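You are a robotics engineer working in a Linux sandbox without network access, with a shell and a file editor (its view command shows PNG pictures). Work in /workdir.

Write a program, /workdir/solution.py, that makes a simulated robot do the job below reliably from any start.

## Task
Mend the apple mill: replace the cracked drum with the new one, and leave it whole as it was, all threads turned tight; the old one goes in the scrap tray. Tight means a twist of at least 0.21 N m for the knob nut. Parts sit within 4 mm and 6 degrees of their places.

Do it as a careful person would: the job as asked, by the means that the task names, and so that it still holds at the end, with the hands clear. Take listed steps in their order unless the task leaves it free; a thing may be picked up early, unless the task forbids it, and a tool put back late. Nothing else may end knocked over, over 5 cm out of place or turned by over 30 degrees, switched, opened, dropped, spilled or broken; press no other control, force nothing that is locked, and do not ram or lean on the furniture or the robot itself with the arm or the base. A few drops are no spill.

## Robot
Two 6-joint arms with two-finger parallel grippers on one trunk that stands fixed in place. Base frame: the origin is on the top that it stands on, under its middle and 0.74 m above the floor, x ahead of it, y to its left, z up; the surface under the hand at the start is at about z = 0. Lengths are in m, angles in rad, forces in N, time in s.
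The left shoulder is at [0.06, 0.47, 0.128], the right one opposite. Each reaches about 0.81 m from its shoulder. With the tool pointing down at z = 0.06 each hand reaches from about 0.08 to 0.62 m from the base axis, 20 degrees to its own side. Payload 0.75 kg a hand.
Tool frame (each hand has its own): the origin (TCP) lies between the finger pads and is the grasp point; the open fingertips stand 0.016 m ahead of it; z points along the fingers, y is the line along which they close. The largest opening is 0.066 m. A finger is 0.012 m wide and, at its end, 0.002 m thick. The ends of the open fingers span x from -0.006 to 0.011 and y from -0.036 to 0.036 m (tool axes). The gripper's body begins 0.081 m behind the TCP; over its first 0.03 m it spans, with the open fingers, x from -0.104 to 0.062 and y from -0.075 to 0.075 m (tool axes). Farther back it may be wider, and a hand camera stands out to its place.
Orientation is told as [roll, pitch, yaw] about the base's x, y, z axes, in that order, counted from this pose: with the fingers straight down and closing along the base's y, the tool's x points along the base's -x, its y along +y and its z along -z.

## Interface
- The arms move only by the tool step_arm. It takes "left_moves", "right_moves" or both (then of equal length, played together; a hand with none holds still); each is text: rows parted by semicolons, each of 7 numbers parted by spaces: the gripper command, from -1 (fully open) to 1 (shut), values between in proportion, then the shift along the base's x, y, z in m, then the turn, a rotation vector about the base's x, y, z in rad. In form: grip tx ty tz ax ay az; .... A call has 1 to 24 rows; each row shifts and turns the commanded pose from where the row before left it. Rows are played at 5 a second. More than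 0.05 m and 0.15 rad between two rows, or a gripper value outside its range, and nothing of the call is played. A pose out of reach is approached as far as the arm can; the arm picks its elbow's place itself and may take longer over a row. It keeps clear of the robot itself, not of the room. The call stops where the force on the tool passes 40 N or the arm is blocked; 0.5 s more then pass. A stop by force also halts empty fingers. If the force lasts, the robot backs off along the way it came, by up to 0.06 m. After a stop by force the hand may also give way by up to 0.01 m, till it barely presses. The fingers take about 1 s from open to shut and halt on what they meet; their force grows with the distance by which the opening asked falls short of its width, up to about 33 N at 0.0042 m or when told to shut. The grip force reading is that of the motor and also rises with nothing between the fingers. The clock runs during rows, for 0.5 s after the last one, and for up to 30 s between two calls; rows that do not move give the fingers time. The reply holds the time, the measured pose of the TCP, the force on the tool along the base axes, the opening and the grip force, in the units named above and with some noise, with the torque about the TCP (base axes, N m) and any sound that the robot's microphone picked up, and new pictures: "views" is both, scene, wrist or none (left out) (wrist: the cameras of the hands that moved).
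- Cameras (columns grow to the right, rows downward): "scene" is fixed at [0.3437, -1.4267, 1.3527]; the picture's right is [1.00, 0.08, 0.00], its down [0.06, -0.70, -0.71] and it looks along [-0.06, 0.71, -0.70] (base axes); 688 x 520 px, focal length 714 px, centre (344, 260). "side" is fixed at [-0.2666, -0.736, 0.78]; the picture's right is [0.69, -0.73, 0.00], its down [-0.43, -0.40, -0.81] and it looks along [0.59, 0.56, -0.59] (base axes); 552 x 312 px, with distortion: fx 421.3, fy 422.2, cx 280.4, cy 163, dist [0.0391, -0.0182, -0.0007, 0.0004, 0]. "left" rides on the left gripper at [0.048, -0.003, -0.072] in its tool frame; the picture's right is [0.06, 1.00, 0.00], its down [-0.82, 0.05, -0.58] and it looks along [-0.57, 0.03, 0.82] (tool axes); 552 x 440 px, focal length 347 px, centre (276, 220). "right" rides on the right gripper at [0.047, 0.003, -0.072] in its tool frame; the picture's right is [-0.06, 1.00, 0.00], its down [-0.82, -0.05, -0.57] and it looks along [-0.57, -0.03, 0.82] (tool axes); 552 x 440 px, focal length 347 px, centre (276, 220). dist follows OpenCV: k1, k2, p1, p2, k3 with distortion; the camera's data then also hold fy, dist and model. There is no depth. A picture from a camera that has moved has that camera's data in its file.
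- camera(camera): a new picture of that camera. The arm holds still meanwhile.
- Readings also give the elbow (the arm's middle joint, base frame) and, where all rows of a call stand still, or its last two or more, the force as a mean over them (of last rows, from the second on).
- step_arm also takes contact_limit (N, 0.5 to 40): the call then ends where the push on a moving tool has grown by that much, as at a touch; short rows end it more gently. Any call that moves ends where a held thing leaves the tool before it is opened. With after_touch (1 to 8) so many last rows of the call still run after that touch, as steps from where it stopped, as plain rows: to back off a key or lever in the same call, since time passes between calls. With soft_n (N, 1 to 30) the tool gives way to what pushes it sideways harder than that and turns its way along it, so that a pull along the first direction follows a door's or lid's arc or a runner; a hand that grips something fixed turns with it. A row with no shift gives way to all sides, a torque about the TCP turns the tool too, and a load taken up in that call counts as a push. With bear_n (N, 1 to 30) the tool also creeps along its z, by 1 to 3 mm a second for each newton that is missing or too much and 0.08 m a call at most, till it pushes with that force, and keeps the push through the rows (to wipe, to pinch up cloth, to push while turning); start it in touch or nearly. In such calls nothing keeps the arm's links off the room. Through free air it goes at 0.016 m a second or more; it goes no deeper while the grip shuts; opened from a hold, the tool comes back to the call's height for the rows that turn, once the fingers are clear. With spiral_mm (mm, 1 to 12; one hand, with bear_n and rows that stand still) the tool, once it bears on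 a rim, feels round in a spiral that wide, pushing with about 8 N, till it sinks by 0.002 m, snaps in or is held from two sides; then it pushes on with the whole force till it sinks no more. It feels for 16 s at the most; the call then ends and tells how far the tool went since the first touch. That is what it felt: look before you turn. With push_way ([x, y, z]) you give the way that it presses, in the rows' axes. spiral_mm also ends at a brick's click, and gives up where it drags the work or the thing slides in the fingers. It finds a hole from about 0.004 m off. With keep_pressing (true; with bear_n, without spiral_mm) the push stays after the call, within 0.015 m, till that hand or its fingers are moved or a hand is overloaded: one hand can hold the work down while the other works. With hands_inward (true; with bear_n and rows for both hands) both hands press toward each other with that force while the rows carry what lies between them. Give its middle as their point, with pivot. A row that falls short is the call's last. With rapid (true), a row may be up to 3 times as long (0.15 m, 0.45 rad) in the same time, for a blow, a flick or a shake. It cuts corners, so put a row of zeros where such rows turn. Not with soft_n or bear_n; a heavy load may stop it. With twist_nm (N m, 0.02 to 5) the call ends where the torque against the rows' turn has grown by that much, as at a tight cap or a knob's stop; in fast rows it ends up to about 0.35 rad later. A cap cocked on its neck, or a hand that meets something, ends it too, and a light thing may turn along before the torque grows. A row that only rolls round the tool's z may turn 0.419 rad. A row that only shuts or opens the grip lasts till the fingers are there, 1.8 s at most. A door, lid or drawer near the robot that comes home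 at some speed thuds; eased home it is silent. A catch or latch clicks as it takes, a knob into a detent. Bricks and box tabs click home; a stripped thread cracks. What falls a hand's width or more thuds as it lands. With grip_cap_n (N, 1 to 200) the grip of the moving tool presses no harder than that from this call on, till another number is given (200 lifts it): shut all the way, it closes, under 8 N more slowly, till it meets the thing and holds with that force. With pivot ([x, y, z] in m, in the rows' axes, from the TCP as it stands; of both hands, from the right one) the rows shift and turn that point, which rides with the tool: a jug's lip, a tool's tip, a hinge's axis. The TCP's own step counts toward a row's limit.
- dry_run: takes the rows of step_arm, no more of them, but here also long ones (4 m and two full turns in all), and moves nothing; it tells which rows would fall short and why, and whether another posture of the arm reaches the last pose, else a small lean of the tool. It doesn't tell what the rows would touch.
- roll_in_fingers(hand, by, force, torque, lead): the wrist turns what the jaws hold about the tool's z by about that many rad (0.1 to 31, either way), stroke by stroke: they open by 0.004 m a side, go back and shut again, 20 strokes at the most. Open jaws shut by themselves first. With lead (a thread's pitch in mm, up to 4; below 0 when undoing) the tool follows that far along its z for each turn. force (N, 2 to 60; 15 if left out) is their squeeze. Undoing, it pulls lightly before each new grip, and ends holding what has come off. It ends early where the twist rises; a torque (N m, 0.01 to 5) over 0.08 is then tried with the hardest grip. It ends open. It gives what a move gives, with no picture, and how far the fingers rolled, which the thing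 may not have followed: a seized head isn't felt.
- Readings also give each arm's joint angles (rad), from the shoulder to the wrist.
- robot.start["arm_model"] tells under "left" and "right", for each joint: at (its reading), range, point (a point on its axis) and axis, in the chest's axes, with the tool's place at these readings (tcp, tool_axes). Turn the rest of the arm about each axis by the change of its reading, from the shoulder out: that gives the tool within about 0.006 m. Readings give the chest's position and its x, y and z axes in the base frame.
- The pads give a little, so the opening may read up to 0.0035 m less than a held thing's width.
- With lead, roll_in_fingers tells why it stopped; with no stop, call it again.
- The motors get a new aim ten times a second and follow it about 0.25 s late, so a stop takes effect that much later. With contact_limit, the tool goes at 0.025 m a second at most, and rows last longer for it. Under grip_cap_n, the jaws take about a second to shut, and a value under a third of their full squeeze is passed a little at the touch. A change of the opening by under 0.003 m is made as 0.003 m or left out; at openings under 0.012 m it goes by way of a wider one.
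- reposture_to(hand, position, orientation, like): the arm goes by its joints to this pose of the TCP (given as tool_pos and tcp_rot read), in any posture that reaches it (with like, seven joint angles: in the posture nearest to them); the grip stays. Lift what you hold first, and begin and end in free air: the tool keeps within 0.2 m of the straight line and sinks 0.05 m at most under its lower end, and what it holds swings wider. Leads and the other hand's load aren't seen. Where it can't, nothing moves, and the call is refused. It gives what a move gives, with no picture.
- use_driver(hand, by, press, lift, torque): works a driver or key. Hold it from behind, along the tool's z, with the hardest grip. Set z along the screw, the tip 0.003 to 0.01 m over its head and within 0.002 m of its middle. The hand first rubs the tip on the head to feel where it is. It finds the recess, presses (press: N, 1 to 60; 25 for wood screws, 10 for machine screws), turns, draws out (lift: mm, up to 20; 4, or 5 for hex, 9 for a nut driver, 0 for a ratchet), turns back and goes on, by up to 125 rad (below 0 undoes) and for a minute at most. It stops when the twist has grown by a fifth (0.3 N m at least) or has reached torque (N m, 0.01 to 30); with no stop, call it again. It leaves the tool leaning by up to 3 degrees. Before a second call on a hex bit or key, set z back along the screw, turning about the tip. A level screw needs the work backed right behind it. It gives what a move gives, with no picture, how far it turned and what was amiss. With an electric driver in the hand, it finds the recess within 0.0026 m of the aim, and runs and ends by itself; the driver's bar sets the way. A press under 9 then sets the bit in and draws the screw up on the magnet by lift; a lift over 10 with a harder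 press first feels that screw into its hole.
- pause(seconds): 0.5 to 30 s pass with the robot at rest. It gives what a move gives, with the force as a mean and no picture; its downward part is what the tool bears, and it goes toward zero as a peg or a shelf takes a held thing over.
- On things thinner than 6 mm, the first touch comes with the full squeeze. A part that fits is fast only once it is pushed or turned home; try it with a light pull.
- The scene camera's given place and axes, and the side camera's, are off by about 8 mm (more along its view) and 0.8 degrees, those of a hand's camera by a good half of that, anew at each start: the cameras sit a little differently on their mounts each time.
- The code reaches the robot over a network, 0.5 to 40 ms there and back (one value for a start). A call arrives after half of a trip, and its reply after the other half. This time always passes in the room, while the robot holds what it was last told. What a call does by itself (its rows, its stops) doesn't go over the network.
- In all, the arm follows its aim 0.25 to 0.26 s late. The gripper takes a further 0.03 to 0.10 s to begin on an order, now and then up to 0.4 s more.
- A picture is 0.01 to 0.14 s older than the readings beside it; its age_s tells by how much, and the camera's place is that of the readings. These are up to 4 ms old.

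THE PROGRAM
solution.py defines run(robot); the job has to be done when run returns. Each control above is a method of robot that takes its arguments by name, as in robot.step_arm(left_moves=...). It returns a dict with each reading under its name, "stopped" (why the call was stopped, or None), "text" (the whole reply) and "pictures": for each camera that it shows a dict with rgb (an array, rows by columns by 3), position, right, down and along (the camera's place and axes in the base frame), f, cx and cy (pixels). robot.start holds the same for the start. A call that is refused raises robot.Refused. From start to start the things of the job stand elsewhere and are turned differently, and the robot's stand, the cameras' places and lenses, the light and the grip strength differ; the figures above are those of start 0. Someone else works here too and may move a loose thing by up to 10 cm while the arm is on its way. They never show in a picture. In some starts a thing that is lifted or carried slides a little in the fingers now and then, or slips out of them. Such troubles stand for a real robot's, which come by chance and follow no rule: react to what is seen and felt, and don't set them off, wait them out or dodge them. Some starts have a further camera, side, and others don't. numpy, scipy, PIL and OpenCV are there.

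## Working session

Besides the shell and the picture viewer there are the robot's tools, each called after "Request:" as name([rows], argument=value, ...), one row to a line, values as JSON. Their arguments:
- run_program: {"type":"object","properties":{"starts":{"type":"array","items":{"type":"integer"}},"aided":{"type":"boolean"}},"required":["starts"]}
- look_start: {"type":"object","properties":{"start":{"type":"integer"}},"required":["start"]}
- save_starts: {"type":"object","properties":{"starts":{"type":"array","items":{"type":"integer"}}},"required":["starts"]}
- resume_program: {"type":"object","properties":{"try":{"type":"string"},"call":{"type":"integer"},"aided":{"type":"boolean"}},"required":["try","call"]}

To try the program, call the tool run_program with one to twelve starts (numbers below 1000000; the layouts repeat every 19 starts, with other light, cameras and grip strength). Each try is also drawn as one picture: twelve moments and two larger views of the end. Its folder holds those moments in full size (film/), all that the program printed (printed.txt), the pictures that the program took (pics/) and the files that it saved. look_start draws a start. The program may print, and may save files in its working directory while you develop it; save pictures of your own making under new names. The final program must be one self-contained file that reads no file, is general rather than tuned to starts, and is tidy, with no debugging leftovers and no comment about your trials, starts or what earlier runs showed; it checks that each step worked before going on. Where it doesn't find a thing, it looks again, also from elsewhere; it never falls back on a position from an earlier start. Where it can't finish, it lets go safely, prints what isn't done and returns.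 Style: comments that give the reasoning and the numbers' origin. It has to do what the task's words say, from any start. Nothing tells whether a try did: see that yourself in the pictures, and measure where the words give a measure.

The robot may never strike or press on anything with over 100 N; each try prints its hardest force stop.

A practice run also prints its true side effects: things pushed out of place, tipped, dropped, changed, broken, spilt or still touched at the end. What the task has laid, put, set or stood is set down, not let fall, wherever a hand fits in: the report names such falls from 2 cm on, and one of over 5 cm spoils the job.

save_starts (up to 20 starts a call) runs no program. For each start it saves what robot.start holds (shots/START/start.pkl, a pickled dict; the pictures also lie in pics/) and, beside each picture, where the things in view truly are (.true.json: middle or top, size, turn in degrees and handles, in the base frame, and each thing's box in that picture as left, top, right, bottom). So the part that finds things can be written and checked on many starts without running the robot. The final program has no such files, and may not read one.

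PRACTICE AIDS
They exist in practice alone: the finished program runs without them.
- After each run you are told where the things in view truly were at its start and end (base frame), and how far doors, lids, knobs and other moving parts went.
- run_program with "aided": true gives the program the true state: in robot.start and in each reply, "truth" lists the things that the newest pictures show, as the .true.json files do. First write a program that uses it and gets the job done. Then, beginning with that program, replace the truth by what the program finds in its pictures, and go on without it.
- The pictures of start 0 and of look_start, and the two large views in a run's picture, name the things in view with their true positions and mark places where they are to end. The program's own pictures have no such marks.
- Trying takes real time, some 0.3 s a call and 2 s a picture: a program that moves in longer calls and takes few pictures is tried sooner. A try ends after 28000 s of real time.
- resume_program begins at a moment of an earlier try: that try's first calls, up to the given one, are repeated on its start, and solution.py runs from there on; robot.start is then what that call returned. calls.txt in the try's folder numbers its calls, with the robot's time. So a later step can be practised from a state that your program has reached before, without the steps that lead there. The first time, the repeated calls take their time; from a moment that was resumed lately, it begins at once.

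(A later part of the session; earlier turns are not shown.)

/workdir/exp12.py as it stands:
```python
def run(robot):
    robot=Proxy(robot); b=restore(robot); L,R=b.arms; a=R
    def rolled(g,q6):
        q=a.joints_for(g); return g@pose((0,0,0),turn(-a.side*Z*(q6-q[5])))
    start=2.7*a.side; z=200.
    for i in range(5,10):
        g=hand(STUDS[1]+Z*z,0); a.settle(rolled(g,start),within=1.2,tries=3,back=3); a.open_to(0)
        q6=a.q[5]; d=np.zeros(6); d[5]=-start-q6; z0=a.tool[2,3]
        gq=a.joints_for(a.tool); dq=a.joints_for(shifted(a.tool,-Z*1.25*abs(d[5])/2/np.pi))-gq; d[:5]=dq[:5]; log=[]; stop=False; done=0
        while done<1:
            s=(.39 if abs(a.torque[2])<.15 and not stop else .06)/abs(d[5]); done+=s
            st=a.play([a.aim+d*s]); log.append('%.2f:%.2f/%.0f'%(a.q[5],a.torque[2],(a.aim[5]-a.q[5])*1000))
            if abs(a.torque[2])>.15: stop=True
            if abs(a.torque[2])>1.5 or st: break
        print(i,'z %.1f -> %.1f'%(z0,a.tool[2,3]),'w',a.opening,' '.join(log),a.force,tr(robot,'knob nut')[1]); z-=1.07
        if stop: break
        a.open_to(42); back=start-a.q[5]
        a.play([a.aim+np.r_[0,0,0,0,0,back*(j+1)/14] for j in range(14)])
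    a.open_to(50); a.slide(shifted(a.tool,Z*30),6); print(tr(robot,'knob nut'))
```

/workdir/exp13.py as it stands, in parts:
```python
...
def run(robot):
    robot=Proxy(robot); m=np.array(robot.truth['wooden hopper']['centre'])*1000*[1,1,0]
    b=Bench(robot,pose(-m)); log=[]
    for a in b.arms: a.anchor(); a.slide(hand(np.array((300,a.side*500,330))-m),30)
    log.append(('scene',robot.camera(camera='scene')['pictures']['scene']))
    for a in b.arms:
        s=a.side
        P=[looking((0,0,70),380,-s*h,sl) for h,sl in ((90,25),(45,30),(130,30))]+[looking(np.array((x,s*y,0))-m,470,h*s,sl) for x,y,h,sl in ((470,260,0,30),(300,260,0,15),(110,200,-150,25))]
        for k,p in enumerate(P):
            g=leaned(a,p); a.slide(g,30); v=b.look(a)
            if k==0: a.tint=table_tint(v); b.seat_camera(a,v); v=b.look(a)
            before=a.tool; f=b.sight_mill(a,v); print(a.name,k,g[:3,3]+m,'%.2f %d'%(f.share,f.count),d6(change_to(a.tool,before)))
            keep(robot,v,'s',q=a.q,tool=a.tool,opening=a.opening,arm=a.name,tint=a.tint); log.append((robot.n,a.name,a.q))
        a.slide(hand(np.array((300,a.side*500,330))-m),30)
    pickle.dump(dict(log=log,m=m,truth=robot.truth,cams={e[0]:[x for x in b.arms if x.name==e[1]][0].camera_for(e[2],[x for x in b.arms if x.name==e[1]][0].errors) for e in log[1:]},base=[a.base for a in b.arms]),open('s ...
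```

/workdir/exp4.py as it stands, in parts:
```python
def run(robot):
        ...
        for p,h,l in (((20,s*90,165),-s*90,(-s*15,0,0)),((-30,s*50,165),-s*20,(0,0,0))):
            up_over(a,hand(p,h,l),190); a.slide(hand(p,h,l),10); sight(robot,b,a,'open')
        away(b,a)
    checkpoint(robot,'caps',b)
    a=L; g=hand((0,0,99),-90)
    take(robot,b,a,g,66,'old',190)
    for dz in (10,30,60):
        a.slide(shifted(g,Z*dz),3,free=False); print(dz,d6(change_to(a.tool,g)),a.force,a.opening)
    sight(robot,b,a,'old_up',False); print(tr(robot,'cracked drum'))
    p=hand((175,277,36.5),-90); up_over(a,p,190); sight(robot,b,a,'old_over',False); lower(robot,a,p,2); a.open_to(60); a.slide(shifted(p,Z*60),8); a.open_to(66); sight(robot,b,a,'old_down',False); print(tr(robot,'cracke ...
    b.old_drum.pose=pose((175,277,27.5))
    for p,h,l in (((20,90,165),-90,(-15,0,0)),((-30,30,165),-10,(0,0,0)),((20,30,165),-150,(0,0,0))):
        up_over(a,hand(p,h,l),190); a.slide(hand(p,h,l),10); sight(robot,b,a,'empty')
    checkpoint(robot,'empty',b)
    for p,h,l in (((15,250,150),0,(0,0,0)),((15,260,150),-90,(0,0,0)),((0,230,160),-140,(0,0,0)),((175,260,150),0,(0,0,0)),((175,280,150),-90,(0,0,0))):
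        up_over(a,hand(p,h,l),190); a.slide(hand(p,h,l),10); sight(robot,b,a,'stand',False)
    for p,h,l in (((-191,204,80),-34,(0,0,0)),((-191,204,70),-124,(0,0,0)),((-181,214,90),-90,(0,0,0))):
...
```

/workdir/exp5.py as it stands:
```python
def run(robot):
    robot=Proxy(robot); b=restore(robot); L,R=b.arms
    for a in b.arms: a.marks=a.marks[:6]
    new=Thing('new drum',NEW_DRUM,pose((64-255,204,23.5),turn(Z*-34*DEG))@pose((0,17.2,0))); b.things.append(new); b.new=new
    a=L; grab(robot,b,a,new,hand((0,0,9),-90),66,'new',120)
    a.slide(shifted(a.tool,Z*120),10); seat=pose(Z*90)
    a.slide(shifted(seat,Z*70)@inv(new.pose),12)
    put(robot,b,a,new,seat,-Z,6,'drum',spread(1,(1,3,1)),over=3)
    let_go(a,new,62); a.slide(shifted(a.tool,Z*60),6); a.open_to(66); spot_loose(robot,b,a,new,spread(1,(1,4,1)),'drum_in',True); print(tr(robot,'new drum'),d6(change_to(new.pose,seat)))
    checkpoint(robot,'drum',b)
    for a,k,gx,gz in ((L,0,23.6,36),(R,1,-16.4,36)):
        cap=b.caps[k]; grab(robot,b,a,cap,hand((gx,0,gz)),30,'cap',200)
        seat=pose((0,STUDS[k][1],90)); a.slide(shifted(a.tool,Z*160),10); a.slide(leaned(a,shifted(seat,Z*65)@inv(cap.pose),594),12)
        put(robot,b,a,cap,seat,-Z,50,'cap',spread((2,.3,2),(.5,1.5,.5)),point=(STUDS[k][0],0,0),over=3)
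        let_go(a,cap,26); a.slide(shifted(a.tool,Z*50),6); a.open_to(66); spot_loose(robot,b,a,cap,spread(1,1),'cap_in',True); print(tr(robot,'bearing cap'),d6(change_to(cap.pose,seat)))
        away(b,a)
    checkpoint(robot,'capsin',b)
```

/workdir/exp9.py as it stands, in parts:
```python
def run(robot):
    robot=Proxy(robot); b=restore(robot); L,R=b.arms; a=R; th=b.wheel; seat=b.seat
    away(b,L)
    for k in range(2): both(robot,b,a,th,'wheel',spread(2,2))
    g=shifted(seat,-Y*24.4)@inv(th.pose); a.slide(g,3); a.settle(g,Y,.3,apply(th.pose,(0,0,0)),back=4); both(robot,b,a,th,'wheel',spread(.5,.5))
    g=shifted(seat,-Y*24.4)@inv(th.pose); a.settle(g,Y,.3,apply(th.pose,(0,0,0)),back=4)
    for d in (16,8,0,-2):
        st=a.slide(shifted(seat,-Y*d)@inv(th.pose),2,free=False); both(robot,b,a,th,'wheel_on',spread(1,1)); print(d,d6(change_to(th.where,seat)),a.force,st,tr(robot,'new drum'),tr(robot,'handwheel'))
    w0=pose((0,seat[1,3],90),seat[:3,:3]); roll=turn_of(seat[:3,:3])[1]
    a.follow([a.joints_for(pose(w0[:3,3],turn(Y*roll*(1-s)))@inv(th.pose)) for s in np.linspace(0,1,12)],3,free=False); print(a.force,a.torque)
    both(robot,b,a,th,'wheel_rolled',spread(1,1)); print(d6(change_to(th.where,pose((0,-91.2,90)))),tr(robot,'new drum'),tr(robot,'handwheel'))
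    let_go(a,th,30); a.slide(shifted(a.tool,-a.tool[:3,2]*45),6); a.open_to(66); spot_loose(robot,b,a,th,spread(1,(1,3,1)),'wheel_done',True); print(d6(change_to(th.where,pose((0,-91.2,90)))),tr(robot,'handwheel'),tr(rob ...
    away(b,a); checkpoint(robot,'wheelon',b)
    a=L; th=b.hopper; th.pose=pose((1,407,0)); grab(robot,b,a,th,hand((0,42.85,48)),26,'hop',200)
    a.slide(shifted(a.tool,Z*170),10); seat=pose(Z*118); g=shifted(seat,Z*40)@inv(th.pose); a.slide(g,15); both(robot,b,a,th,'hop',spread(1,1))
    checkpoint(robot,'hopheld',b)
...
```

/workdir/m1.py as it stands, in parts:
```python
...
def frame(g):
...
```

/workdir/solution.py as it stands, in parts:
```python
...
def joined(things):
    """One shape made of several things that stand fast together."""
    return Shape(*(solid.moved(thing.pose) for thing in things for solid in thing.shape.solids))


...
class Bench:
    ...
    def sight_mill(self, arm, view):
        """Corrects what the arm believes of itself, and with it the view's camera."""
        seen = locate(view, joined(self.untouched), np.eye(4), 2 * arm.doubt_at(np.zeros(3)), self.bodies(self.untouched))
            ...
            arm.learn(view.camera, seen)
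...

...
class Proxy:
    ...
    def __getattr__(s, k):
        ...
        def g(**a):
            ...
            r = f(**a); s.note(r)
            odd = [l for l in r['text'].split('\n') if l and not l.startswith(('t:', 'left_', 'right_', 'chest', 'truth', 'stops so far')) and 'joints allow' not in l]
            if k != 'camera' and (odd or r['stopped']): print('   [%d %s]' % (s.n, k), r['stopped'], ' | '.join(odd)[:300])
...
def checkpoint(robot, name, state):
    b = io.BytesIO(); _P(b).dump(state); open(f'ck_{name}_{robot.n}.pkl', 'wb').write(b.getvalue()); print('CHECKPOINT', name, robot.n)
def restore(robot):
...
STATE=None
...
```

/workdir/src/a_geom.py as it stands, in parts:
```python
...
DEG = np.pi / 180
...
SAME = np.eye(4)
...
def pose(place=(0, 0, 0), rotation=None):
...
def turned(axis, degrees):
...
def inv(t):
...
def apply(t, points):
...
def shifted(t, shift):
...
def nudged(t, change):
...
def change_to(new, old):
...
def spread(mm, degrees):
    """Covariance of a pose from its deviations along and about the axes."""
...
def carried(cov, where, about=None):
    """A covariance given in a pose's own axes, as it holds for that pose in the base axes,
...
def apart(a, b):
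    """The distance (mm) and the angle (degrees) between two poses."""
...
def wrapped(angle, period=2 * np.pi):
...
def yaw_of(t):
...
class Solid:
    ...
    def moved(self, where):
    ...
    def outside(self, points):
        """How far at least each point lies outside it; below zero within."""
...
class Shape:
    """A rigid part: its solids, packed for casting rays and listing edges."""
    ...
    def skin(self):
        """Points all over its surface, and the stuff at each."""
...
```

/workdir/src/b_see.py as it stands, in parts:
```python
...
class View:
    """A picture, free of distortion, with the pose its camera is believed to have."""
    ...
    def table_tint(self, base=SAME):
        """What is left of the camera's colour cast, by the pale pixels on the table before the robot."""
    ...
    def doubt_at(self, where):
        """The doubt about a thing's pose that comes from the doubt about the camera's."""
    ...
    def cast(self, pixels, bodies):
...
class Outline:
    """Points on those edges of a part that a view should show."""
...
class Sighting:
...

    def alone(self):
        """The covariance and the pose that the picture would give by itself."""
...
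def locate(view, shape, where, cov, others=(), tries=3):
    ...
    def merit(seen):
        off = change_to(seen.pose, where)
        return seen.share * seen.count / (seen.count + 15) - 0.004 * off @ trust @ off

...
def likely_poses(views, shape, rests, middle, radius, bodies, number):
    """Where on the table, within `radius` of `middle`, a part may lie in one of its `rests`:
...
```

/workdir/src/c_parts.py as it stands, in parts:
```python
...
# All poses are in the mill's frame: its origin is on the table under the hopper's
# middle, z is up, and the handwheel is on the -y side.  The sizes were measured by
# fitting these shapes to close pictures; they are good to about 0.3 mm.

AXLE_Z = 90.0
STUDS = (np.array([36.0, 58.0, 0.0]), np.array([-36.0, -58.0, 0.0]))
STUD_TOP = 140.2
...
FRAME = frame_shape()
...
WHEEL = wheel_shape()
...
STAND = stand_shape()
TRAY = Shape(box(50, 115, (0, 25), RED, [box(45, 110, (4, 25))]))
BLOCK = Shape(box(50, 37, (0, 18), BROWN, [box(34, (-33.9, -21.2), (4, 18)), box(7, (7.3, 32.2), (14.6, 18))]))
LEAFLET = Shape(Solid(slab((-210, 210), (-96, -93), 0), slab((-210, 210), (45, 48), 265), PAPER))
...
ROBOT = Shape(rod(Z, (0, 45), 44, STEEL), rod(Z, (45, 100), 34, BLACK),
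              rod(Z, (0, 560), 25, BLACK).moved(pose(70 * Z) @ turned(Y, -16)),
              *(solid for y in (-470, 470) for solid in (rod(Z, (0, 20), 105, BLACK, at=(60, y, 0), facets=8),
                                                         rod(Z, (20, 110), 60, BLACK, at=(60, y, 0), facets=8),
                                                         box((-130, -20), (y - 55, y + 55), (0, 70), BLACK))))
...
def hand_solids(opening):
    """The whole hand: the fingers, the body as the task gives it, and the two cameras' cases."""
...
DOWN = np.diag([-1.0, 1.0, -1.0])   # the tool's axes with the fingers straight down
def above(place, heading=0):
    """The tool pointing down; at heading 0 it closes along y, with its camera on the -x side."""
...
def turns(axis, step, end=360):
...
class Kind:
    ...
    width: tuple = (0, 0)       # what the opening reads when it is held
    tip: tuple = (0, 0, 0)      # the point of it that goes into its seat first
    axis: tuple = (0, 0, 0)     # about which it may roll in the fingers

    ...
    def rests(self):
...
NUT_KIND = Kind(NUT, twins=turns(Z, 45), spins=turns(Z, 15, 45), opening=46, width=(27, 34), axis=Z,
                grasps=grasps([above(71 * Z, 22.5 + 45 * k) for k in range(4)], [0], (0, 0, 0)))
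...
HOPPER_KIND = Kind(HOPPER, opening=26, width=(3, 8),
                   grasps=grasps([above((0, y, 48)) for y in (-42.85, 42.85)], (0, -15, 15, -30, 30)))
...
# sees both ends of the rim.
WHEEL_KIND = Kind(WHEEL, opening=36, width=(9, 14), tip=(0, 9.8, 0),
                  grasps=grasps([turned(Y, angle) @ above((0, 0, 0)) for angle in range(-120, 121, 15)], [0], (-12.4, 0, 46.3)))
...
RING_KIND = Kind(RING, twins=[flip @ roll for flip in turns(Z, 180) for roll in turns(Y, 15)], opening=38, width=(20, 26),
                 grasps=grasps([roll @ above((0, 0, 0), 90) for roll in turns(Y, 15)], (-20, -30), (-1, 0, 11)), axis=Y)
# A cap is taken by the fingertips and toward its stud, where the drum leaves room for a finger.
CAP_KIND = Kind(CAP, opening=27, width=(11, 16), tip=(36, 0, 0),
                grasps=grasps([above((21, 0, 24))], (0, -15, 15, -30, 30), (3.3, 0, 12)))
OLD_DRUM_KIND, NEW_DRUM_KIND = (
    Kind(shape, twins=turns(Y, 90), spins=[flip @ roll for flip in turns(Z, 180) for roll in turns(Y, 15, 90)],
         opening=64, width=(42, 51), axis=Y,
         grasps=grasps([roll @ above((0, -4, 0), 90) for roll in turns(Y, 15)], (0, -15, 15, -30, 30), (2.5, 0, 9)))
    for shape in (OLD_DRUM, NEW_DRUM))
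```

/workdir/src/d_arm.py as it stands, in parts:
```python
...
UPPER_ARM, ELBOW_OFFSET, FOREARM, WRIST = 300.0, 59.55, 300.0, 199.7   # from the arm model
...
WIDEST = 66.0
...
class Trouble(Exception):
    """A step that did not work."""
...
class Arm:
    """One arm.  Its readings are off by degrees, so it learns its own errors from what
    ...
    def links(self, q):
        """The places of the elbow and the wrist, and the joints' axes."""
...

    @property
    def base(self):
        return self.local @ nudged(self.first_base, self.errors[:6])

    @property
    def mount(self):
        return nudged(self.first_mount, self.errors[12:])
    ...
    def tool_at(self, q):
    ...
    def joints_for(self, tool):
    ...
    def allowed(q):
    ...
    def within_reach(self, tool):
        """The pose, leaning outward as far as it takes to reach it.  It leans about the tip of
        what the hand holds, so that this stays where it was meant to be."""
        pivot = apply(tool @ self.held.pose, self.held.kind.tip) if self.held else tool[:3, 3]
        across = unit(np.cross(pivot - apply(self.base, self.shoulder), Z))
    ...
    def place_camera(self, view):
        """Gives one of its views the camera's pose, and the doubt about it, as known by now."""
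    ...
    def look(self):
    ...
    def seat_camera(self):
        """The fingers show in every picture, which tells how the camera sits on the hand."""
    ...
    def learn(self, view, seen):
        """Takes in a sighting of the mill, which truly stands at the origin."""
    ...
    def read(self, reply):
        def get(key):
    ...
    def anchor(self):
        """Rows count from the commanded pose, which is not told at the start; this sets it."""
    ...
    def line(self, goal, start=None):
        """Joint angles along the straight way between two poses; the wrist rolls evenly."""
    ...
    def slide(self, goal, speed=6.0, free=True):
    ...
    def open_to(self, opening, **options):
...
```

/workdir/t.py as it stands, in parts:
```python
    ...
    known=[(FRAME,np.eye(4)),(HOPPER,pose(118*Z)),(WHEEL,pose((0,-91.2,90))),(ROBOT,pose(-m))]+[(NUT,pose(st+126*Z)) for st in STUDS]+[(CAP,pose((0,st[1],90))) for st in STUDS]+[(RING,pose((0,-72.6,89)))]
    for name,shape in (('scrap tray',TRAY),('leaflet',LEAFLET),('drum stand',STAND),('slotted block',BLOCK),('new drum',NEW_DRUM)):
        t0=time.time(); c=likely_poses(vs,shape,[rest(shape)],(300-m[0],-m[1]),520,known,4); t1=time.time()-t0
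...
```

```bash
cd /workdir; python3 - <<'E'
p='src/c_parts.py'; s=open(p).read()
s=s.replace("    tip: tuple = (0, 0, 0)      # the point of it that goes into its seat first\n","")
s=s.replace("axis: tuple = (0, 0, 0)     # about which it may roll in the fingers","axis: tuple = (0, 0, 0)     # along which it may slide and about which it may roll")
s=s.replace("width=(9, 14), tip=(0, 9.8, 0),","width=(9, 14), axis=Y,").replace(" tip=(36, 0, 0),","")
open(p,'w').write(s)
p='src/d_arm.py'; s=open(p).read()
s=s.replace('''It leans about the tip of
        what the hand holds, so that this stays where it was meant to be."""
        pivot = apply(tool @ self.held.pose, self.held.kind.tip) if self.held else tool[:3, 3]''','''It leans about what the
        hand holds, so that this stays where it was meant to be."""
        pivot = (tool @ self.held.pose if self.held else tool)[:3, 3]''')
open(p,'w').write(s)
p='src/b_see.py'; s=open(p).read()
s=s.replace('''    def alone(self):''','''    @property
    def merit(self):
        """The share, marked down where only a few points stand behind it."""
        return self.share * self.count / (self.count + 10)

    def alone(self):''')
s=s.replace("return seen.share * seen.count / (seen.count + 15) - 0.004","return seen.merit - 0.004")
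open(p,'w').write(s)
E
cat > src/e_bench.py <<'E'


# ------------------------------------------------------------------ the bench, and planning on it

@dataclass(eq=False)
class Thing:
    name: str
    kind: Kind
    pose: np.ndarray = None     # in the mill's frame, or while it is held in the tool's; None till found
    place: "Place" = None       # what it sits in; None on the bare table
    holder: Arm = None
    gripped: np.ndarray = None  # its pose in the tool's frame when it was taken, or last slid
    sure: bool = True           # has it been seen from near by?

    @property
    def where(self):
        return self.pose if self.holder is None else self.holder.tool @ self.pose


@dataclass(eq=False)
class Place:
    host: Thing                 # None for the bare table
    poses: list                 # that a part may take there, in the host's frame
    depth: float = 0.0          # how far before such a pose it may first touch
    way: tuple = (0, 0, -1)     # along which it goes in, in the host's frame
    tip: tuple = None           # the part's point that has to meet a hole or a stud, if any has to
    push: float = 2.0           # how far past the pose it is pushed to be sure that it is home
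    costs: list = None          # of the poses, where some are better than others

    @property
    def origin(self):
        return SAME if self.host is None else self.host.pose

    @property
    def inward(self):
        return self.origin[:3, :3] @ self.way

    @property
    def seat(self):
        return self.origin @ self.poses[0]


TABLE_TOP = Place(None, [])


def joined(things):
    """One shape made of several things that stand fast together."""
    return Shape(*(solid.moved(thing.pose) for thing in things for solid in thing.kind.shape.solids))


def looking(target, distance, heading, slant):
    """The tool's pose from which its camera sees a point, `slant` degrees off straight down, in
    the upper half of the picture, which the fingers leave free."""
    view = pose(target) @ turned(Z, heading) @ turned(Y, -slant) @ pose(distance * Z)
    return view @ turned(Y, 20) @ pose(rotation=DOWN) @ pose((-47.6, 0, 71.7))


class Bench:
    """What is known of the things on the table, and how the arms get about among them."""

    def __init__(self, robot):
        self.robot = robot
        self.arms = [Arm(robot, name) for name in ("left", "right")]
        self.trunk = Thing("robot", Kind(ROBOT), SAME)
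        self.frame = Thing("mill", Kind(FRAME), SAME)
        self.tray = Thing("scrap tray", Kind(TRAY))
        self.leaflet = Thing("leaflet", Kind(LEAFLET))
        self.stand = Thing("drum stand", Kind(STAND))
        self.block = Thing("slotted block", Kind(BLOCK, spins=turns(Z, 180)))
        self.new_drum = Thing("new drum", NEW_DRUM_KIND)

        def fitted(name, kind, place):
            return Thing(name, kind, place.seat, place)

        # The depths are from where a stud's top, the axle's end or a wall's edge is first met.
        self.old_drum = fitted("cracked drum", OLD_DRUM_KIND, Place(self.frame, [pose(AXLE_Z * Z)], 25))
        self.caps = [fitted("bearing cap", CAP_KIND, Place(self.frame, [side @ pose((0, STUDS[0][1], AXLE_Z))],
                                                           STUD_TOP - AXLE_Z, tip=(36, 0, 0))) for side in turns(Z, 180)]
        self.ring = fitted("spacer ring", RING_KIND, Place(self.old_drum, [pose(-72.6 * Y)], 36, Y, (0, 5.85, 0), 0))
        self.wheel = fitted("handwheel", WHEEL_KIND, Place(self.old_drum, [pose(-91.2 * Y)], 21.5, Y, (0, 9.8, 0), 0))
        self.hopper = fitted("hopper", HOPPER_KIND, Place(self.frame, [pose(118 * Z)], STUD_TOP - 118, tip=(0, 0, 0)))
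        self.nuts = [fitted("knob nut", NUT_KIND, Place(self.frame, [pose(stud + 126 * Z)], STUD_TOP - 126, tip=(0, 0, 0)))
                     for stud in STUDS]
        self.parts = [self.old_drum, *self.caps, self.ring, self.wheel, self.hopper, *self.nuts]
        self.loose = [self.tray, self.leaflet, self.stand, self.block, self.new_drum]

    def bodies(self, but=()):
        return [(thing.kind.shape, thing.where) for thing in (self.trunk, self.frame, *self.parts, *self.loose)
                if thing.pose is not None and thing not in but]

    def in_mill(self, thing):
        return thing is self.frame or bool(thing and thing.place and self.in_mill(thing.place.host))

    # -- room

    def obstacles(self, but=()):
        return np.vstack([apply(where, shape.skin[0]) for shape, where in self.bodies(but)])

    @staticmethod
    def clearance(points, arm, tool, opening, load=None):
        """About how near the hand, its load and the forearm come to the points and to the table."""
        hand = hand_solids(round(opening))
        groups = [(hand, np.vstack([solid.corners for solid in hand]), tool)]
        if load:
            groups.append((load.kind.shape.solids, load.kind.shape.corners, tool @ load.pose))
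        least = 40.0
        for solids, corners, where in groups:
            local = apply(inv(where), points)
            local = local[((local > corners.min(0) - 30) & (local < corners.max(0) + 30)).all(1)]
            least = min(least, apply(where, corners)[:, 2].min(), *(solid.outside(local).min(initial=40) for solid in solids))
        # The forearm with its motors is about 90 mm thick.
        elbow, wrist = apply(arm.base, arm.links(arm.joints_for(tool) + arm.errors[6:12])[:2])
        high = points[points[:, 2] > min(elbow[2], wrist[2]) - 85] - elbow
        along = np.clip(high @ (wrist - elbow) / FOREARM ** 2, 0, 1)
        return min(least, np.linalg.norm(high - np.outer(along, wrist - elbow), axis=1).min(initial=85) - 45)

    def free_table(self, thing):
        """A few spots with room round them, near the mill, and for each arm within easy reach."""
        # The wheel needs the space before it to come off and go on.
        points = np.vstack([self.obstacles([thing]), WHEEL.skin[0] + (0, -130, AXLE_Z)])
        spots = apply(self.trunk.pose, np.mgrid[40:560:15, -450:451:15, 0:1].reshape(3, -1).T)
        rest = thing.kind.rests[0]
        size = np.linalg.norm(apply(rest, thing.kind.shape.corners)[:, :2], axis=1).max()
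        room = cKDTree(points[points[:, 2] < 330, :2]).query(spots[:, :2])[0] - size
        # The open fingers need 45 mm beside a thing; more makes every grasp possible.
        cost = np.where(room < 20, np.inf, (np.maximum(70 - room, 0) / 15) ** 2) + (np.linalg.norm(spots, axis=1) / 200) ** 2
        chosen = []
        for arm in self.arms:
            span = np.linalg.norm((spots - apply(arm.base, arm.shoulder))[:, :2], axis=1)
            left = cost + (np.maximum(abs(span - 370) - 110, 0) / 30) ** 2
            for _ in range(4):
                chosen.append(left.argmin())
                left[np.linalg.norm(spots - spots[chosen[-1]], axis=1) < 80] = np.inf
        chosen = [k for k in set(chosen) if np.isfinite(cost[k])]
        return Place(None, [pose(spots[k]) @ yaw @ rest for k in chosen for yaw in turns(Z, 45)], costs=np.repeat(cost[chosen], 8))

    # -- choosing how to take a thing and where to put it

    def choose(self, thing, place):
        """The arm, the grasp, the pose in the place and the twin of the part that do a move
        with the least effort and the most room."""
        points, kind = self.obstacles([thing]), thing.kind

        def ends(tool, at):
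            return tool, shifted(tool, -(at.depth + 4) * at.inward)

        def effort(arm, tool, at):
            return max(map(arm.effort, ends(tool, at))) if tool[2, 2] < -0.3 else np.inf

        def crowding(arm, tool, at):
            hover = arm.within_reach(tool @ pose(-HOVER * Z))
            room = min(self.clearance(points, arm, hover, WIDEST), *(self.clearance(points, arm, t, kind.opening) for t in ends(tool, at)))
            return np.inf if room < 0.5 else (max(14 - room, 0) / 4) ** 2

        origin = thing.place or TABLE_TOP
        if thing.holder:
            holds = [(0, thing.holder, inv(thing.pose))]
        else:
            holds = [(effort(arm, thing.pose @ grasp, origin), arm, grasp) for arm in self.arms for grasp in kind.grasps]
        holds = [hold for hold in holds if np.isfinite(hold[0])]
        plans = []
        for k, (cost, arm, grasp) in enumerate(holds):
            roll = arm.joints_for(thing.where @ grasp)[5]
            for (i, local), twin in itertools.product(enumerate(place.poses), kind.twins if place.host else [SAME]):
                tool = place.origin @ local @ twin @ grasp
                total = cost + effort(arm, tool, place) + (0 if place.costs is None else place.costs[i])
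                if np.isfinite(total):
                    plans.append((total + 0.15 * abs(arm.joints_for(tool)[5] - roll), k, local, twin))
        at_source = cache(lambda k: 0 if thing.holder else crowding(holds[k][1], thing.pose @ holds[k][2], origin))
        least, best = np.inf, None
        for total, k, local, twin in sorted(plans, key=lambda plan: plan[0]):
            _, arm, grasp = holds[k]
            if total < least and total + at_source(k) < least:
                total += at_source(k) + crowding(arm, place.origin @ local @ twin @ grasp, place)
                if total < least:
                    least, best = total, (arm, grasp, local, twin)
        if best is None:
            raise Trouble(f"no arm can take the {thing.name} where it is to go")
        return best

    # -- getting there

    def route(self, arm, goal):
        """The lowest clear way up, across and down, as three lists of joint angles."""
        points, start = self.obstacles([arm.held]), arm.tool

        def room(tool):
            return self.clearance(points, arm, tool, arm.opening, arm.held)

        # A fast move keeps 20 mm off everything, but its ends may lie in narrow places.
        ends = [(end, min(room(end), 5) - 2) for end in (start, goal)]

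        def clear(path):
            for q in path[::-2]:
                tool = arm.tool_at(q)
                needed = min(least + 0.2 * np.linalg.norm(change_to(tool, end) * (1, 1, 0, 0, 0, 80)) for end, least in ends)
                if not arm.allowed(q) or room(tool) < min(needed, 20):
                    return False
            return True

        lowest = max(start[2, 3], goal[2, 3])
        # A swing of the first joint to either side gets round the mast.
        for detour, height in itertools.product((0, 0.3, -0.3, 0.6, -0.6), np.arange(lowest, max(lowest + 1, 400), 20)):
            up, over = (end if height < end[2, 3] + 1 else arm.within_reach(shifted(end, (height - end[2, 3]) * Z)) for end in (start, goal))
            first, last = arm.joints_for(up), arm.joints_for(over)
            shares = np.linspace(0, 1, 3 + int(np.linalg.norm((last - first) * (50, 50, 30, 20, 20, 10)) + 100 * abs(detour)))
            across = [first + share * (last - first) + detour * np.sin(share * np.pi) * np.eye(6)[0] for share in shares]
            legs = arm.line(up), across, arm.line(goal, over)
            if all(map(clear, legs)):
                return legs
        raise Trouble(f"the {arm.name} arm has no clear way")

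    def travel(self, arm, goal):
        """Takes a hand to a pose some way off, after the other one has made room."""
        for other in self.arms:
            if other is not arm:
                self.rest(other)
        self.go(arm, goal)

    def go(self, arm, goal):
        for leg, speed in zip(self.route(arm, goal), (10, 18, 12) if arm.held else (16, 27, 16)):
            if abs(np.array(leg) - arm.q).max() > 0.01:
                arm.follow(leg, speed)
        arm.local = SAME
        arm.anchor()

    def rest(self, arm):
        """Out to its own side, higher than anything on the table."""
        aside = self.trunk.pose @ above((300, arm.side * 500, 330))
        if apart(arm.tool, aside)[0] > 60:
            self.go(arm, aside)
E
cat > src/f_watch.py <<'E'


# ------------------------------------------------------------------ finding and following things

HOVER = 50.0    # how far back from a grasp the hand waits to look
# How far a thing is usually off where it should be: in its seat, by the play there; on the
# table, by how it was let go; in the hand (tool axes), by what flat pads leave free.
SEATED = spread(0.5, 0.4)
LYING = spread((2.5, 2.5, 1), (1, 1, 3))
IN_HAND = spread((1, 0.5, 1), (1, 2, 0.7))
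# A part that is truly there has an edge along two thirds of its outline or more.
LEAST_MERIT = 0.42


class Lost(Trouble):
    """A thing that is not where it was."""

    def __init__(self, thing):
        super().__init__(f"the {thing.name} is not where it was")
        self.thing = thing


class Watcher(Bench):
    """Keeps what is known of the things true to the pictures."""

    def sight_mill(self, arm, view):
        """Corrects what the arm believes of itself, and with it the view's camera."""
        firm = [self.frame] + [part for part in (*self.caps, self.hopper) if self.in_mill(part) and self.is_home(part)]
        seen = locate(view, joined(firm), SAME, 2 * view.doubt_at(SAME), self.bodies(firm))
        if seen.share < 0.5 or seen.count < 25:
            return False
        arm.learn(view, seen)
        view.doubt = carried(seen.cov, SAME, view.camera)
        return True

    @staticmethod
    def is_home(thing):
        """Is it in its seat, with a good part of the task's 4 mm and 6 degrees to spare?"""
        seat = thing.place.seat
        shift, twist = change_to(thing.pose, seat).reshape(2, 3)
        axis = seat[:3, :3] @ thing.kind.axis
        return np.linalg.norm(shift) < 3 and np.linalg.norm(twist - axis * (twist @ axis)) < 4 * DEG

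    def expected(self, view, thing):
        """Where a thing should show in a view, and how far it may be off in the usual way."""
        if thing.holder:
            where = thing.holder.tool @ thing.gripped
            cov = carried(IN_HAND, thing.holder.tool, where)
        elif self.in_mill(thing):
            # Only its slide along its axis and its roll are kept from the last look.
            seat = thing.place.seat
            axis = seat[:3, :3] @ thing.kind.axis
            where = nudged(seat, (change_to(thing.pose, seat).reshape(2, 3) @ np.outer(axis, axis)).ravel())
            cov = SEATED + view.doubt_at(where)
        else:
            where, cov = thing.pose, LYING + view.doubt_at(thing.pose)
        axis = where[:3, :3] @ thing.kind.axis
        return where, cov + np.kron(np.diag([1.0, 4 * DEG]) ** 2, np.outer(axis, axis))

    def follow(self, view, thing, spins=(SAME,)):
        """Fits a thing where it should be, and again with room for a slide or a push, which is
        believed only if it fits clearly better.  Tells whether the thing was seen."""
        (where, cov), shape, others = self.expected(view, thing), thing.kind.shape, self.bodies([thing])
        usual = max((locate(view, shape, where @ spin, cov, others) for spin in spins), key=lambda seen: seen.merit)
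        unusual = locate(view, shape, usual.pose if len(spins) > 1 else where, 16 * cov + spread(2, 1), others)
        slid = unusual.merit > usual.merit + 0.08
        seen = unusual if slid else usual
        if seen.merit < LEAST_MERIT:
            return False
        thing.pose = inv(thing.holder.tool) @ seen.pose if thing.holder else seen.pose
        if thing.holder and (slid or len(spins) > 1):
            thing.gripped = thing.pose
        return True

    def watch(self, arm, thing=None, spins=(SAME,)):
        """One look for all that a step depends on: the mill, a thing, and what the hand holds."""
        view = arm.look()
        if self.in_mill(thing):
            self.sight_mill(arm, view)
        if arm.held:
            self.follow(view, arm.held)
        if thing not in (None, self.frame) and not self.follow(view, thing, spins) and not self.in_mill(thing):
            raise Lost(thing)

    def vantages(self, thing, distance):
        """Poses from which an empty hand has a good view of a thing, each from another side."""
        shape, points = thing.kind.shape, self.obstacles()
        target, marks = apply(thing.pose, shape.middle), apply(thing.pose, shape.skin[0][::len(shape.skin[0]) // 30])
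        options = []
        for arm, heading, slant in itertools.product(self.arms, range(0, 360, 30), (10, 30)):
            tool = looking(target, distance, heading, slant)
            if not arm.held and np.isfinite(arm.effort(tool)) and self.clearance(points, arm, tool, WIDEST) > 25:
                eye = (tool @ arm.mount)[:3, 3]
                hidden = np.any([other.cast(apply(inv(where), eye), (marks - eye) @ where[:3, :3])[0] < 0.98
                                 for other, where in self.bodies([thing])], 0)
                options.append((arm.effort(tool) + 20 * hidden.mean() + apart(tool, arm.tool)[0] / 300, arm, heading, tool))
        used = []
        for _, arm, heading, tool in sorted(options, key=lambda option: option[0]):
            if all(abs(wrapped(heading - other, 360)) > 70 for other in used):
                used.append(heading)
                yield arm, tool

    def inspect(self, thing):
        """A close look, which also tells which way round a thing lies."""
        for arm, tool in itertools.islice(self.vantages(thing, 110 + 1.2 * thing.kind.shape.radius), 2):
            arm.open_to(WIDEST)
            self.travel(arm, tool)
            if self.follow(arm.look(), thing, thing.kind.spins):
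                thing.sure = True
                return
        raise Lost(thing)

    def best_fit(self, shape, rests, views, middle, radius, others):
        """The likeliest pose of a shape on the table, or None if none fits the views."""
        best, most = None, LEAST_MERIT
        for guess in likely_poses(views, shape, rests, middle, radius, others, 6):
            nearest = sorted(views, key=lambda view: -len(Outline(view, shape, guess, others).points))[:2]
            # The guess is good to a few of the chart's cells.
            rough = spread(np.array([1, 1, 0.3]) * max(shape.radius / 12, 5), (2.5, 2.5, 7))
            seen = [locate(view, shape, guess, rough + view.doubt_at(guess), others) for view in nearest]
            merit = np.average([s.merit for s in seen], weights=[s.count + 1 for s in seen])
            if merit > most:
                best, most = max(seen, key=lambda s: s.count).pose, merit
        return best

    def find(self, thing, views, middle, radius):
        found = self.best_fit(thing.kind.shape, thing.kind.rests, views, middle, radius, self.bodies([thing]))
        if found is not None:
            thing.pose, thing.place, thing.sure = found, None, False
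        return found is not None

    # -- the first look round

    def find_mill(self):
        """Puts the robot roughly into the mill's frame, by the fixed cameras; if they fail, again
        with the arms out of their way, and last by the hands' own."""
        mill = joined([self.frame, *self.parts])
        pictures = {name: picture for name, picture in self.robot.start["pictures"].items() if name in ("scene", "side")}
        for attempt in range(3):
            views = [View(picture, View(picture).table_tint()) for picture in pictures.values()]
            if attempt == 2:
                views = [view for arm in self.arms for view in self.sweep(arm, 0)]
            found = self.best_fit(mill, [SAME], views, (300, 0), 450, [(ROBOT, SAME)])
            if found is not None:
                self.trunk.pose = inv(pose(found[:3, 3] * (1, 1, 0)) @ turned(Z, yaw_of(found) / DEG))
                return
            for arm in self.arms:
                arm.slide(above((300, arm.side * 500, 330)), 25)
            pictures = {name: self.robot.camera(camera=name)["pictures"][name] for name in pictures}
        raise Trouble("the mill is nowhere to be seen")

    def glance(self, arm, target, distance, heading, slant):
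        """A view from high up, with the heading counted in the robot's frame."""
        self.travel(arm, arm.within_reach(looking(target, distance, heading + yaw_of(self.trunk.pose) / DEG, slant)))
        view = arm.look()
        arm.tint = arm.tint + 0.3 * view.table_tint(self.trunk.pose)
        return view

    def calibrate(self, arm):
        """Views of the mill from several sides, till three in a row agree."""
        arm.begin(self.trunk.pose)
        views, agreed = [], 0
        for heading, slant in ((90, 25), (45, 30), (130, 30), (70, 12), (110, 35), (20, 25), (150, 15), (90, 35)):
            views.append(self.glance(arm, 70 * Z, 390, -arm.side * heading, slant))
            if not arm.mount_mark:
                arm.seat_camera()
                arm.place_camera(views[-1])
            agreed = agreed + 1 if self.sight_mill(arm, views[-1]) else 0
            if agreed == 3:
                return views
            if not agreed:
                arm.begin(self.trunk.pose)
        raise Trouble(f"the {arm.name} hand's camera does not make out the mill")

    def sweep(self, arm, turn_by):
        """Views that together cover an arm's half of the table."""
        return [self.glance(arm, apply(self.trunk.pose, (x, arm.side * y, 0)), 470, arm.side * (heading + turn_by), slant)
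                for x, y, heading, slant in ((470, 260, 0, 30), (300, 260, 0, 15), (110, 200, -150, 25))]

    def survey(self):
        self.find_mill()
        for arm in self.arms:
            arm.begin(self.trunk.pose)
            arm.anchor()
        views = {arm: self.calibrate(arm) + self.sweep(arm, 0) for arm in self.arms}
        # By now both shoulders are known to a few mm, and the trunk stands between them.
        left, right = (apply(arm.base, arm.shoulder) for arm in self.arms)
        facing = turned(Z, np.arctan2(right[0] - left[0], left[1] - right[1]) / DEG)
        self.trunk.pose = pose((left + right) / 2 * (1, 1, 0)) @ facing @ pose(-self.arms[0].shoulder * X)
        for turn_by in (50, None):
            for arm in self.arms:
                for view in views[arm]:
                    arm.place_camera(view)
            for thing in self.loose:
                if thing.pose is None:
                    self.find(thing, sum(views.values(), []), apply(self.trunk.pose, 300 * X), 500)
            if turn_by is None or all(thing.pose is not None for thing in self.loose):
                break
            for arm in self.arms:
                views[arm] += self.sweep(arm, turn_by)
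        for thing in (self.tray, self.block, self.new_drum):
            if thing.pose is None:
                raise Trouble(f"the {thing.name} is nowhere to be seen")
E
cat > harness.py <<'E'


# ---- dev harness (never part of the final file)
import pickle, base64, zlib, time, io, traceback
np.set_printoptions(precision=1, suppress=True, linewidth=220)
class Proxy:
    def __init__(s, robot, n=0): s._r, s.n, s.start, s.Refused, s.log, s.truth, s.t = robot, n, robot.start, robot.Refused, [], {}, 0; s.note(robot.start)
    def note(s, r):
        if r.get('truth'):
            for k in {t['name'] for t in r['truth']}: s.truth[k] = [t for t in r['truth'] if t['name'] == k]
            s.fresh = r['truth']
        s.last = r; s.t = r.get('t', s.t)
    def __getattr__(s, k):
        f = getattr(s._r, k)
        def g(**a):
            s.n += 1
            r = f(**a); s.note(r)
            odd = [l for l in r['text'].split('\n') if l and not l.startswith(('t:', 'left_', 'right_', 'chest', 'truth', 'stops so far')) and 'joints allow' not in l]
            if k != 'camera' and (odd or r['stopped']): say('   !!', k, r['stopped'], ' | '.join(odd)[:300])
            return r
        return g
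RB = [None]; LOG = []
def say(*a): LOG.append('%d ' % RB[0].n + ' '.join(map(str, a))); open('log.txt', 'a').write(LOG[-1] + '\n')
_print = print
def print(*a): say('PRINT', *a); _print(RB[0].n, *a)
class _P(pickle.Pickler):
    def persistent_id(s, o):
        if isinstance(o, Proxy): return 'robot'
        if isinstance(o, (Shape, Kind)) or o is SAME:
            for k, v in globals().items():
                if v is o: return 'g:' + k
        if isinstance(o, type) and globals().get(o.__name__) is o and o.__module__ == Arm.__module__: return 'g:' + o.__name__
        if isinstance(o, dict) and 'pictures' in o: return 'start'
        if isinstance(o, View): return 'none'
def checkpoint(name, state):
    b = io.BytesIO(); _P(b).dump(state); open(f'ck_{name}_{RB[0].n}.pkl', 'wb').write(b.getvalue()); say('CHECKPOINT', name)
def restore(robot):
    class U(pickle.Unpickler):
        def persistent_load(s, k): return robot if k == 'robot' else robot.start if k == 'start' else None if k == 'none' else globals()[k[2:]]
    robot.n = STATE_N
    return U(io.BytesIO(zlib.decompress(base64.b64decode(STATE)))).load()
def d6(c): return np.r_[c[:3], c[3:] / DEG]
def f1(v): return '[' + ' '.join('%.1f' % x for x in np.ravel(v)) + ']'
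def p6(t): return f1(np.r_[t[:3, 3], Rotation.from_matrix(t[:3, :3]).as_euler('xyz') / DEG])
M = [None]
def truth_of(thing, near):
    """true centre in the mill frame (aided runs)"""
    name = {'hopper': 'wooden hopper'}.get(thing.name, thing.name)
    ts = [t for t in getattr(RB[0], 'fresh', []) if t['name'] == name and 'centre' in t]
    if not ts or M[0] is None: return ''
    c = apply(near, thing.kind.shape.middle); t = min(ts, key=lambda t: np.linalg.norm(np.array(t['centre']) * 1000 - M[0] - c))
    return 'err %s y%s t%s' % (f1(c - np.array(t['centre']) * 1000 + M[0]), t['yaw'], t.get('tilt'))
def wrap(cls, name, before=None, after=None):
    f = getattr(cls, name)
    def g(self, *a, **k):
        st = before(self, *a, **k) if before else None
        r = f(self, *a, **k)
        if after: after(self, r, st, *a, **k)
        return r
    setattr(cls, name, g)
CUR = {}; FITS = []
def flush_view():
    if CUR: pickle.dump(dict(CUR, camera=CUR['view'].camera, doubt=CUR['view'].doubt, view=None), open('view_%04d_%s.pkl' % (CUR['n'], CUR['arm']), 'wb'))
def _looked(arm, view, st):
    CUR.clear(); CUR.update(view=view, n=RB[0].n, png=cv2.imencode('.png', view.rgb)[1], f=view.f, centre=view.centre, blind=np.packbits(view.blind), tint=arm.tint, arm=arm.name, tool=arm.tool, opening=arm.opening, q=arm.q, marks=[], fits=[], truth=RB[0].last.get('truth'), m=M[0]); flush_view()
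wrap(Arm, 'look', after=_looked)
_locate = locate
def locate(view, shape, where, cov, others=(), tries=3):
    s = _locate(view, shape, where, cov, others, tries); FITS.append((s, where, cov, shape, others)); return s
def shape_name(shape): return next((k for k, v in globals().items() if v is shape), None)
def note_fit(view, fit, pose_now):
    s, where, cov, shape, others = fit
    if CUR.get('view') is view:
        CUR['marks'].append(Outline(view, shape, pose_now, others, gap=6).pixels)
        CUR['fits'].append(dict(shape=shape_name(shape), where=where, cov=cov, pose=pose_now, merit=s.merit, others=[(shape_name(o), w) for o, w in others])); flush_view()
def _milled(b, r, st, arm, view):
    s = FITS[-1][0]; say('  mill', arm.name[0], 'ok' if r else 'NO', '%.2f/%d' % (s.share, s.count), 'jump', f1(d6(change_to(arm.tool, st)))); note_fit(view, FITS[-1], SAME if r else s.pose); FITS.clear()
wrap(Watcher, 'sight_mill', lambda b, arm, view: arm.tool, _milled)
def _followed(b, r, st, view, thing, spins=(SAME,)):
    u = max(FITS[:-1], key=lambda f: f[0].merit); w = FITS[-1][0]
    ref = thing.holder.tool[:3, :3] if thing.holder else np.eye(3); c = change_to(thing.where, st).reshape(2, 3) @ ref
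    say('  %s %s' % ('held' if thing.holder else 'see', thing.name), 'ok' if r else 'NO', '%.2f/%d %.2f' % (u[0].merit, u[0].count, w.merit), 'WIDE' if w.merit > u[0].merit + .08 else '', 'd', f1(d6(c.ravel())), truth_of(thing, thing.where), ' '.join('%.2f' % f[0].merit for f in FITS[:-1]) if len(spins) > 1 else '')
    note_fit(view, u, thing.where if r else u[0].pose); FITS.clear()
wrap(Watcher, 'follow', lambda b, view, thing, *a: (FITS.clear(), thing.where)[1], _followed)
def _fitted(b, r, st, shape, *a):
    say('  find', shape_name(shape), None if r is None else p6(r), ' '.join('%.2f' % f[0].merit for f in FITS)); FITS.clear()
wrap(Watcher, 'best_fit', lambda *a: FITS.clear(), _fitted)
def _chose(b, r, st, thing, place, *a, **k):
    arm, grasp, local, twin = r[:4]; g = place.origin @ local @ twin @ grasp; s = thing.where @ grasp
    say(' choose', thing.name, arm.name, 'from', p6(s), 'e%.1f' % arm.effort(s), 'to', p6(g), 'e%.1f' % arm.effort(g), '%.1fs' % (time.process_time() - st))
wrap(Bench, 'choose', lambda *a, **k: time.process_time(), _chose)
wrap(Bench, 'go', after=lambda b, r, st, arm, goal: say('  went', arm.name[0], p6(goal), 'miss', f1(d6(change_to(arm.tool, goal)))))
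def begin(robot):
    robot = RB[0] = Proxy(robot)
    h = robot.truth.get('wooden hopper')
    if h and not STATE: M[0] = np.array(h[0]['centre']) * 1000 * [1, 1, 0]
    return robot
E
cat > exp14.py <<'E'
def run(robot):
    robot=begin(robot); b=Watcher(robot); t0=time.process_time()
    try: b.survey()
    except Trouble as e: print('TROUBLE',e)
    for th in b.loose:
        if th.pose is None: print(th.name,'MISSING'); continue
        t=robot.truth.get(th.name,[None])[0]
        if t: print(th.name,f1(apply(th.pose,th.kind.shape.middle*(th is not b.leaflet))-np.array(t['centre'])*1000+M[0]),'%.0f'%wrapped(yaw_of(th.pose)/DEG-t['yaw']+90,180))
    print('trunk',f1(b.trunk.pose[:3,3]+M[0]),'%.1f'%(yaw_of(b.trunk.pose)/DEG),'t',robot.t,'cpu %.0f'%(time.process_time()-t0))
    checkpoint('survey',(b,M[0]))
E
./mk.sh exp14.py
```

```text
(no output)
```

Request:
run_program(starts=[0,3], aided=true)

```text
start 0: the program ran to its end; ended at 109 s after 59 calls; force stops 0; side effects: none; picture: runs/033_start0/film.png
truly, at the start (base frame, m): new drum middle [0.398, -0.022, 0.024], turned 27.0 degrees; spacer ring middle [0.255, -0.132, 0.089], turned 90.0 degrees; handwheel middle [0.255, -0.164, 0.09], turned 90.0 degrees; bearing cap middle [0.255, -0.002, 0.104], turned -90.0 degrees; bearing cap middle [0.255, -0.118, 0.104], turned -90.0 degrees; wooden hopper middle [0.255, -0.06, 0.146], turned -90.0 degrees; knob nut middle [0.291, -0.002, 0.166], turned -90.0 degrees; knob nut middle [0.219, -0.118, 0.166], turned -90.0 degrees; cracked drum middle [0.255, -0.077, 0.09], turned -90.0 degrees; scrap tray inside top [0.43, 0.2, 0.004], turned -90.0 degrees; drum stand middle [0.27, 0.19, 0.018], turned -90.0 degrees; scrap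 tray middle [0.43, 0.2, 0.013], turned -90.0 degrees; slotted block middle [0.23, -0.322, 0.009], turned -90.0 degrees
truly, at the end (base frame, m): new drum middle [0.398, -0.022, 0.024], turned 27.0 degrees; handwheel middle [0.255, -0.164, 0.09], turned 90.0 degrees; bearing cap middle [0.255, -0.002, 0.104], turned -90.0 degrees; bearing cap middle [0.255, -0.118, 0.104], turned -90.0 degrees; wooden hopper middle [0.255, -0.06, 0.146], turned -90.0 degrees; knob nut middle [0.291, -0.002, 0.166], turned -90.0 degrees; knob nut middle [0.219, -0.118, 0.166], turned -90.0 degrees; cracked drum middle [0.255, -0.077, 0.09], turned -90.0 degrees; scrap tray inside top [0.43, 0.2, 0.004], turned -90.0 degrees; slotted block middle [0.23, -0.322, 0.009], turned -90.0 degrees; leaflet middle [0.498, -0.461, 0.133], turned -101.0 degrees
59 scrap tray [1.1 1.3 -3.5] -0
59 leaflet [-0.6 -1.2 -130.7] 90
59 drum stand [-2.3 0.5 3.1] -0
59 slotted block [-0.5 -1.2 -1.0] -0
59 new drum [-0.2 0.2 -0.1] -1
59 trunk [2.0 -0.7 0.0] 0.0 t 108.9 cpu 24

start 3: the program ran to its end; ended at 104 s after 57 calls; force stops 0; side effects: none; picture: runs/033_start3/film.png
truly, at the start (base frame, m): new drum middle [0.093, 0.165, 0.024], turned 67.0 degrees; handwheel middle [0.255, -0.064, 0.09], turned 90.0 degrees; bearing cap middle [0.255, 0.098, 0.104], turned -90.0 degrees; bearing cap middle [0.255, -0.018, 0.104], turned -90.0 degrees; wooden hopper middle [0.255, 0.04, 0.146], turned -90.0 degrees; knob nut middle [0.291, 0.098, 0.166], turned -90.0 degrees; knob nut middle [0.219, -0.018, 0.166], turned -90.0 degrees; cracked drum middle [0.255, 0.023, 0.09], turned -90.0 degrees; scrap tray inside top [0.43, 0.3, 0.004], turned -90.0 degrees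; drum stand middle [0.27, 0.29, 0.018], turned -90.0 degrees; scrap tray middle [0.43, 0.3, 0.013], turned -90.0 degrees; leaflet middle [0.507, -0.256, 0.133], turned -106.0 degrees; slotted block middle [0.23, -0.222, 0.009], turned -90.0 degrees
truly, at the end (base frame, m): new drum middle [0.093, 0.165, 0.024], turned 67.0 degrees; spacer ring middle [0.255, -0.032, 0.089], turned 90.0 degrees; handwheel middle [0.255, -0.064, 0.09], turned 90.0 degrees; bearing cap middle [0.255, 0.098, 0.104], turned -90.0 degrees; bearing cap middle [0.255, -0.018, 0.104], turned -90.0 degrees; wooden hopper middle [0.255, 0.04, 0.146], turned -90.0 degrees; knob nut middle [0.291, 0.098, 0.166], turned -90.0 degrees; knob nut middle [0.219, -0.018, 0.166], turned -90.0 degrees; cracked drum middle [0.255, 0.023, 0.09], turned -90.0 degrees; scrap tray inside top [0.43, 0.3, 0.004], turned -90.0 degrees; slotted block middle [0.23, -0.222, 0.009], turned -90.0 degrees; leaflet middle [0.507, -0.256, 0.133], turned -106.0 degrees; drum stand middle [0.27, 0.29, 0.018], turned -90.0 degrees; scrap tray middle [0.43, 0.3, 0.013], turned -90.0 degrees
57 scrap tray [-0.1 1.7 -10.5] 0
57 leaflet [-1.5 1.0 -132.8] 90
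57 drum stand [-3.9 -1.0 1.1] -0
57 slotted block [-0.8 1.3 -2.7] 0
57 new drum [-0.4 -1.0 0.1] 1
57 trunk [-1.1 0.3 0.0] -0.4 t 104.1 cpu 23
```

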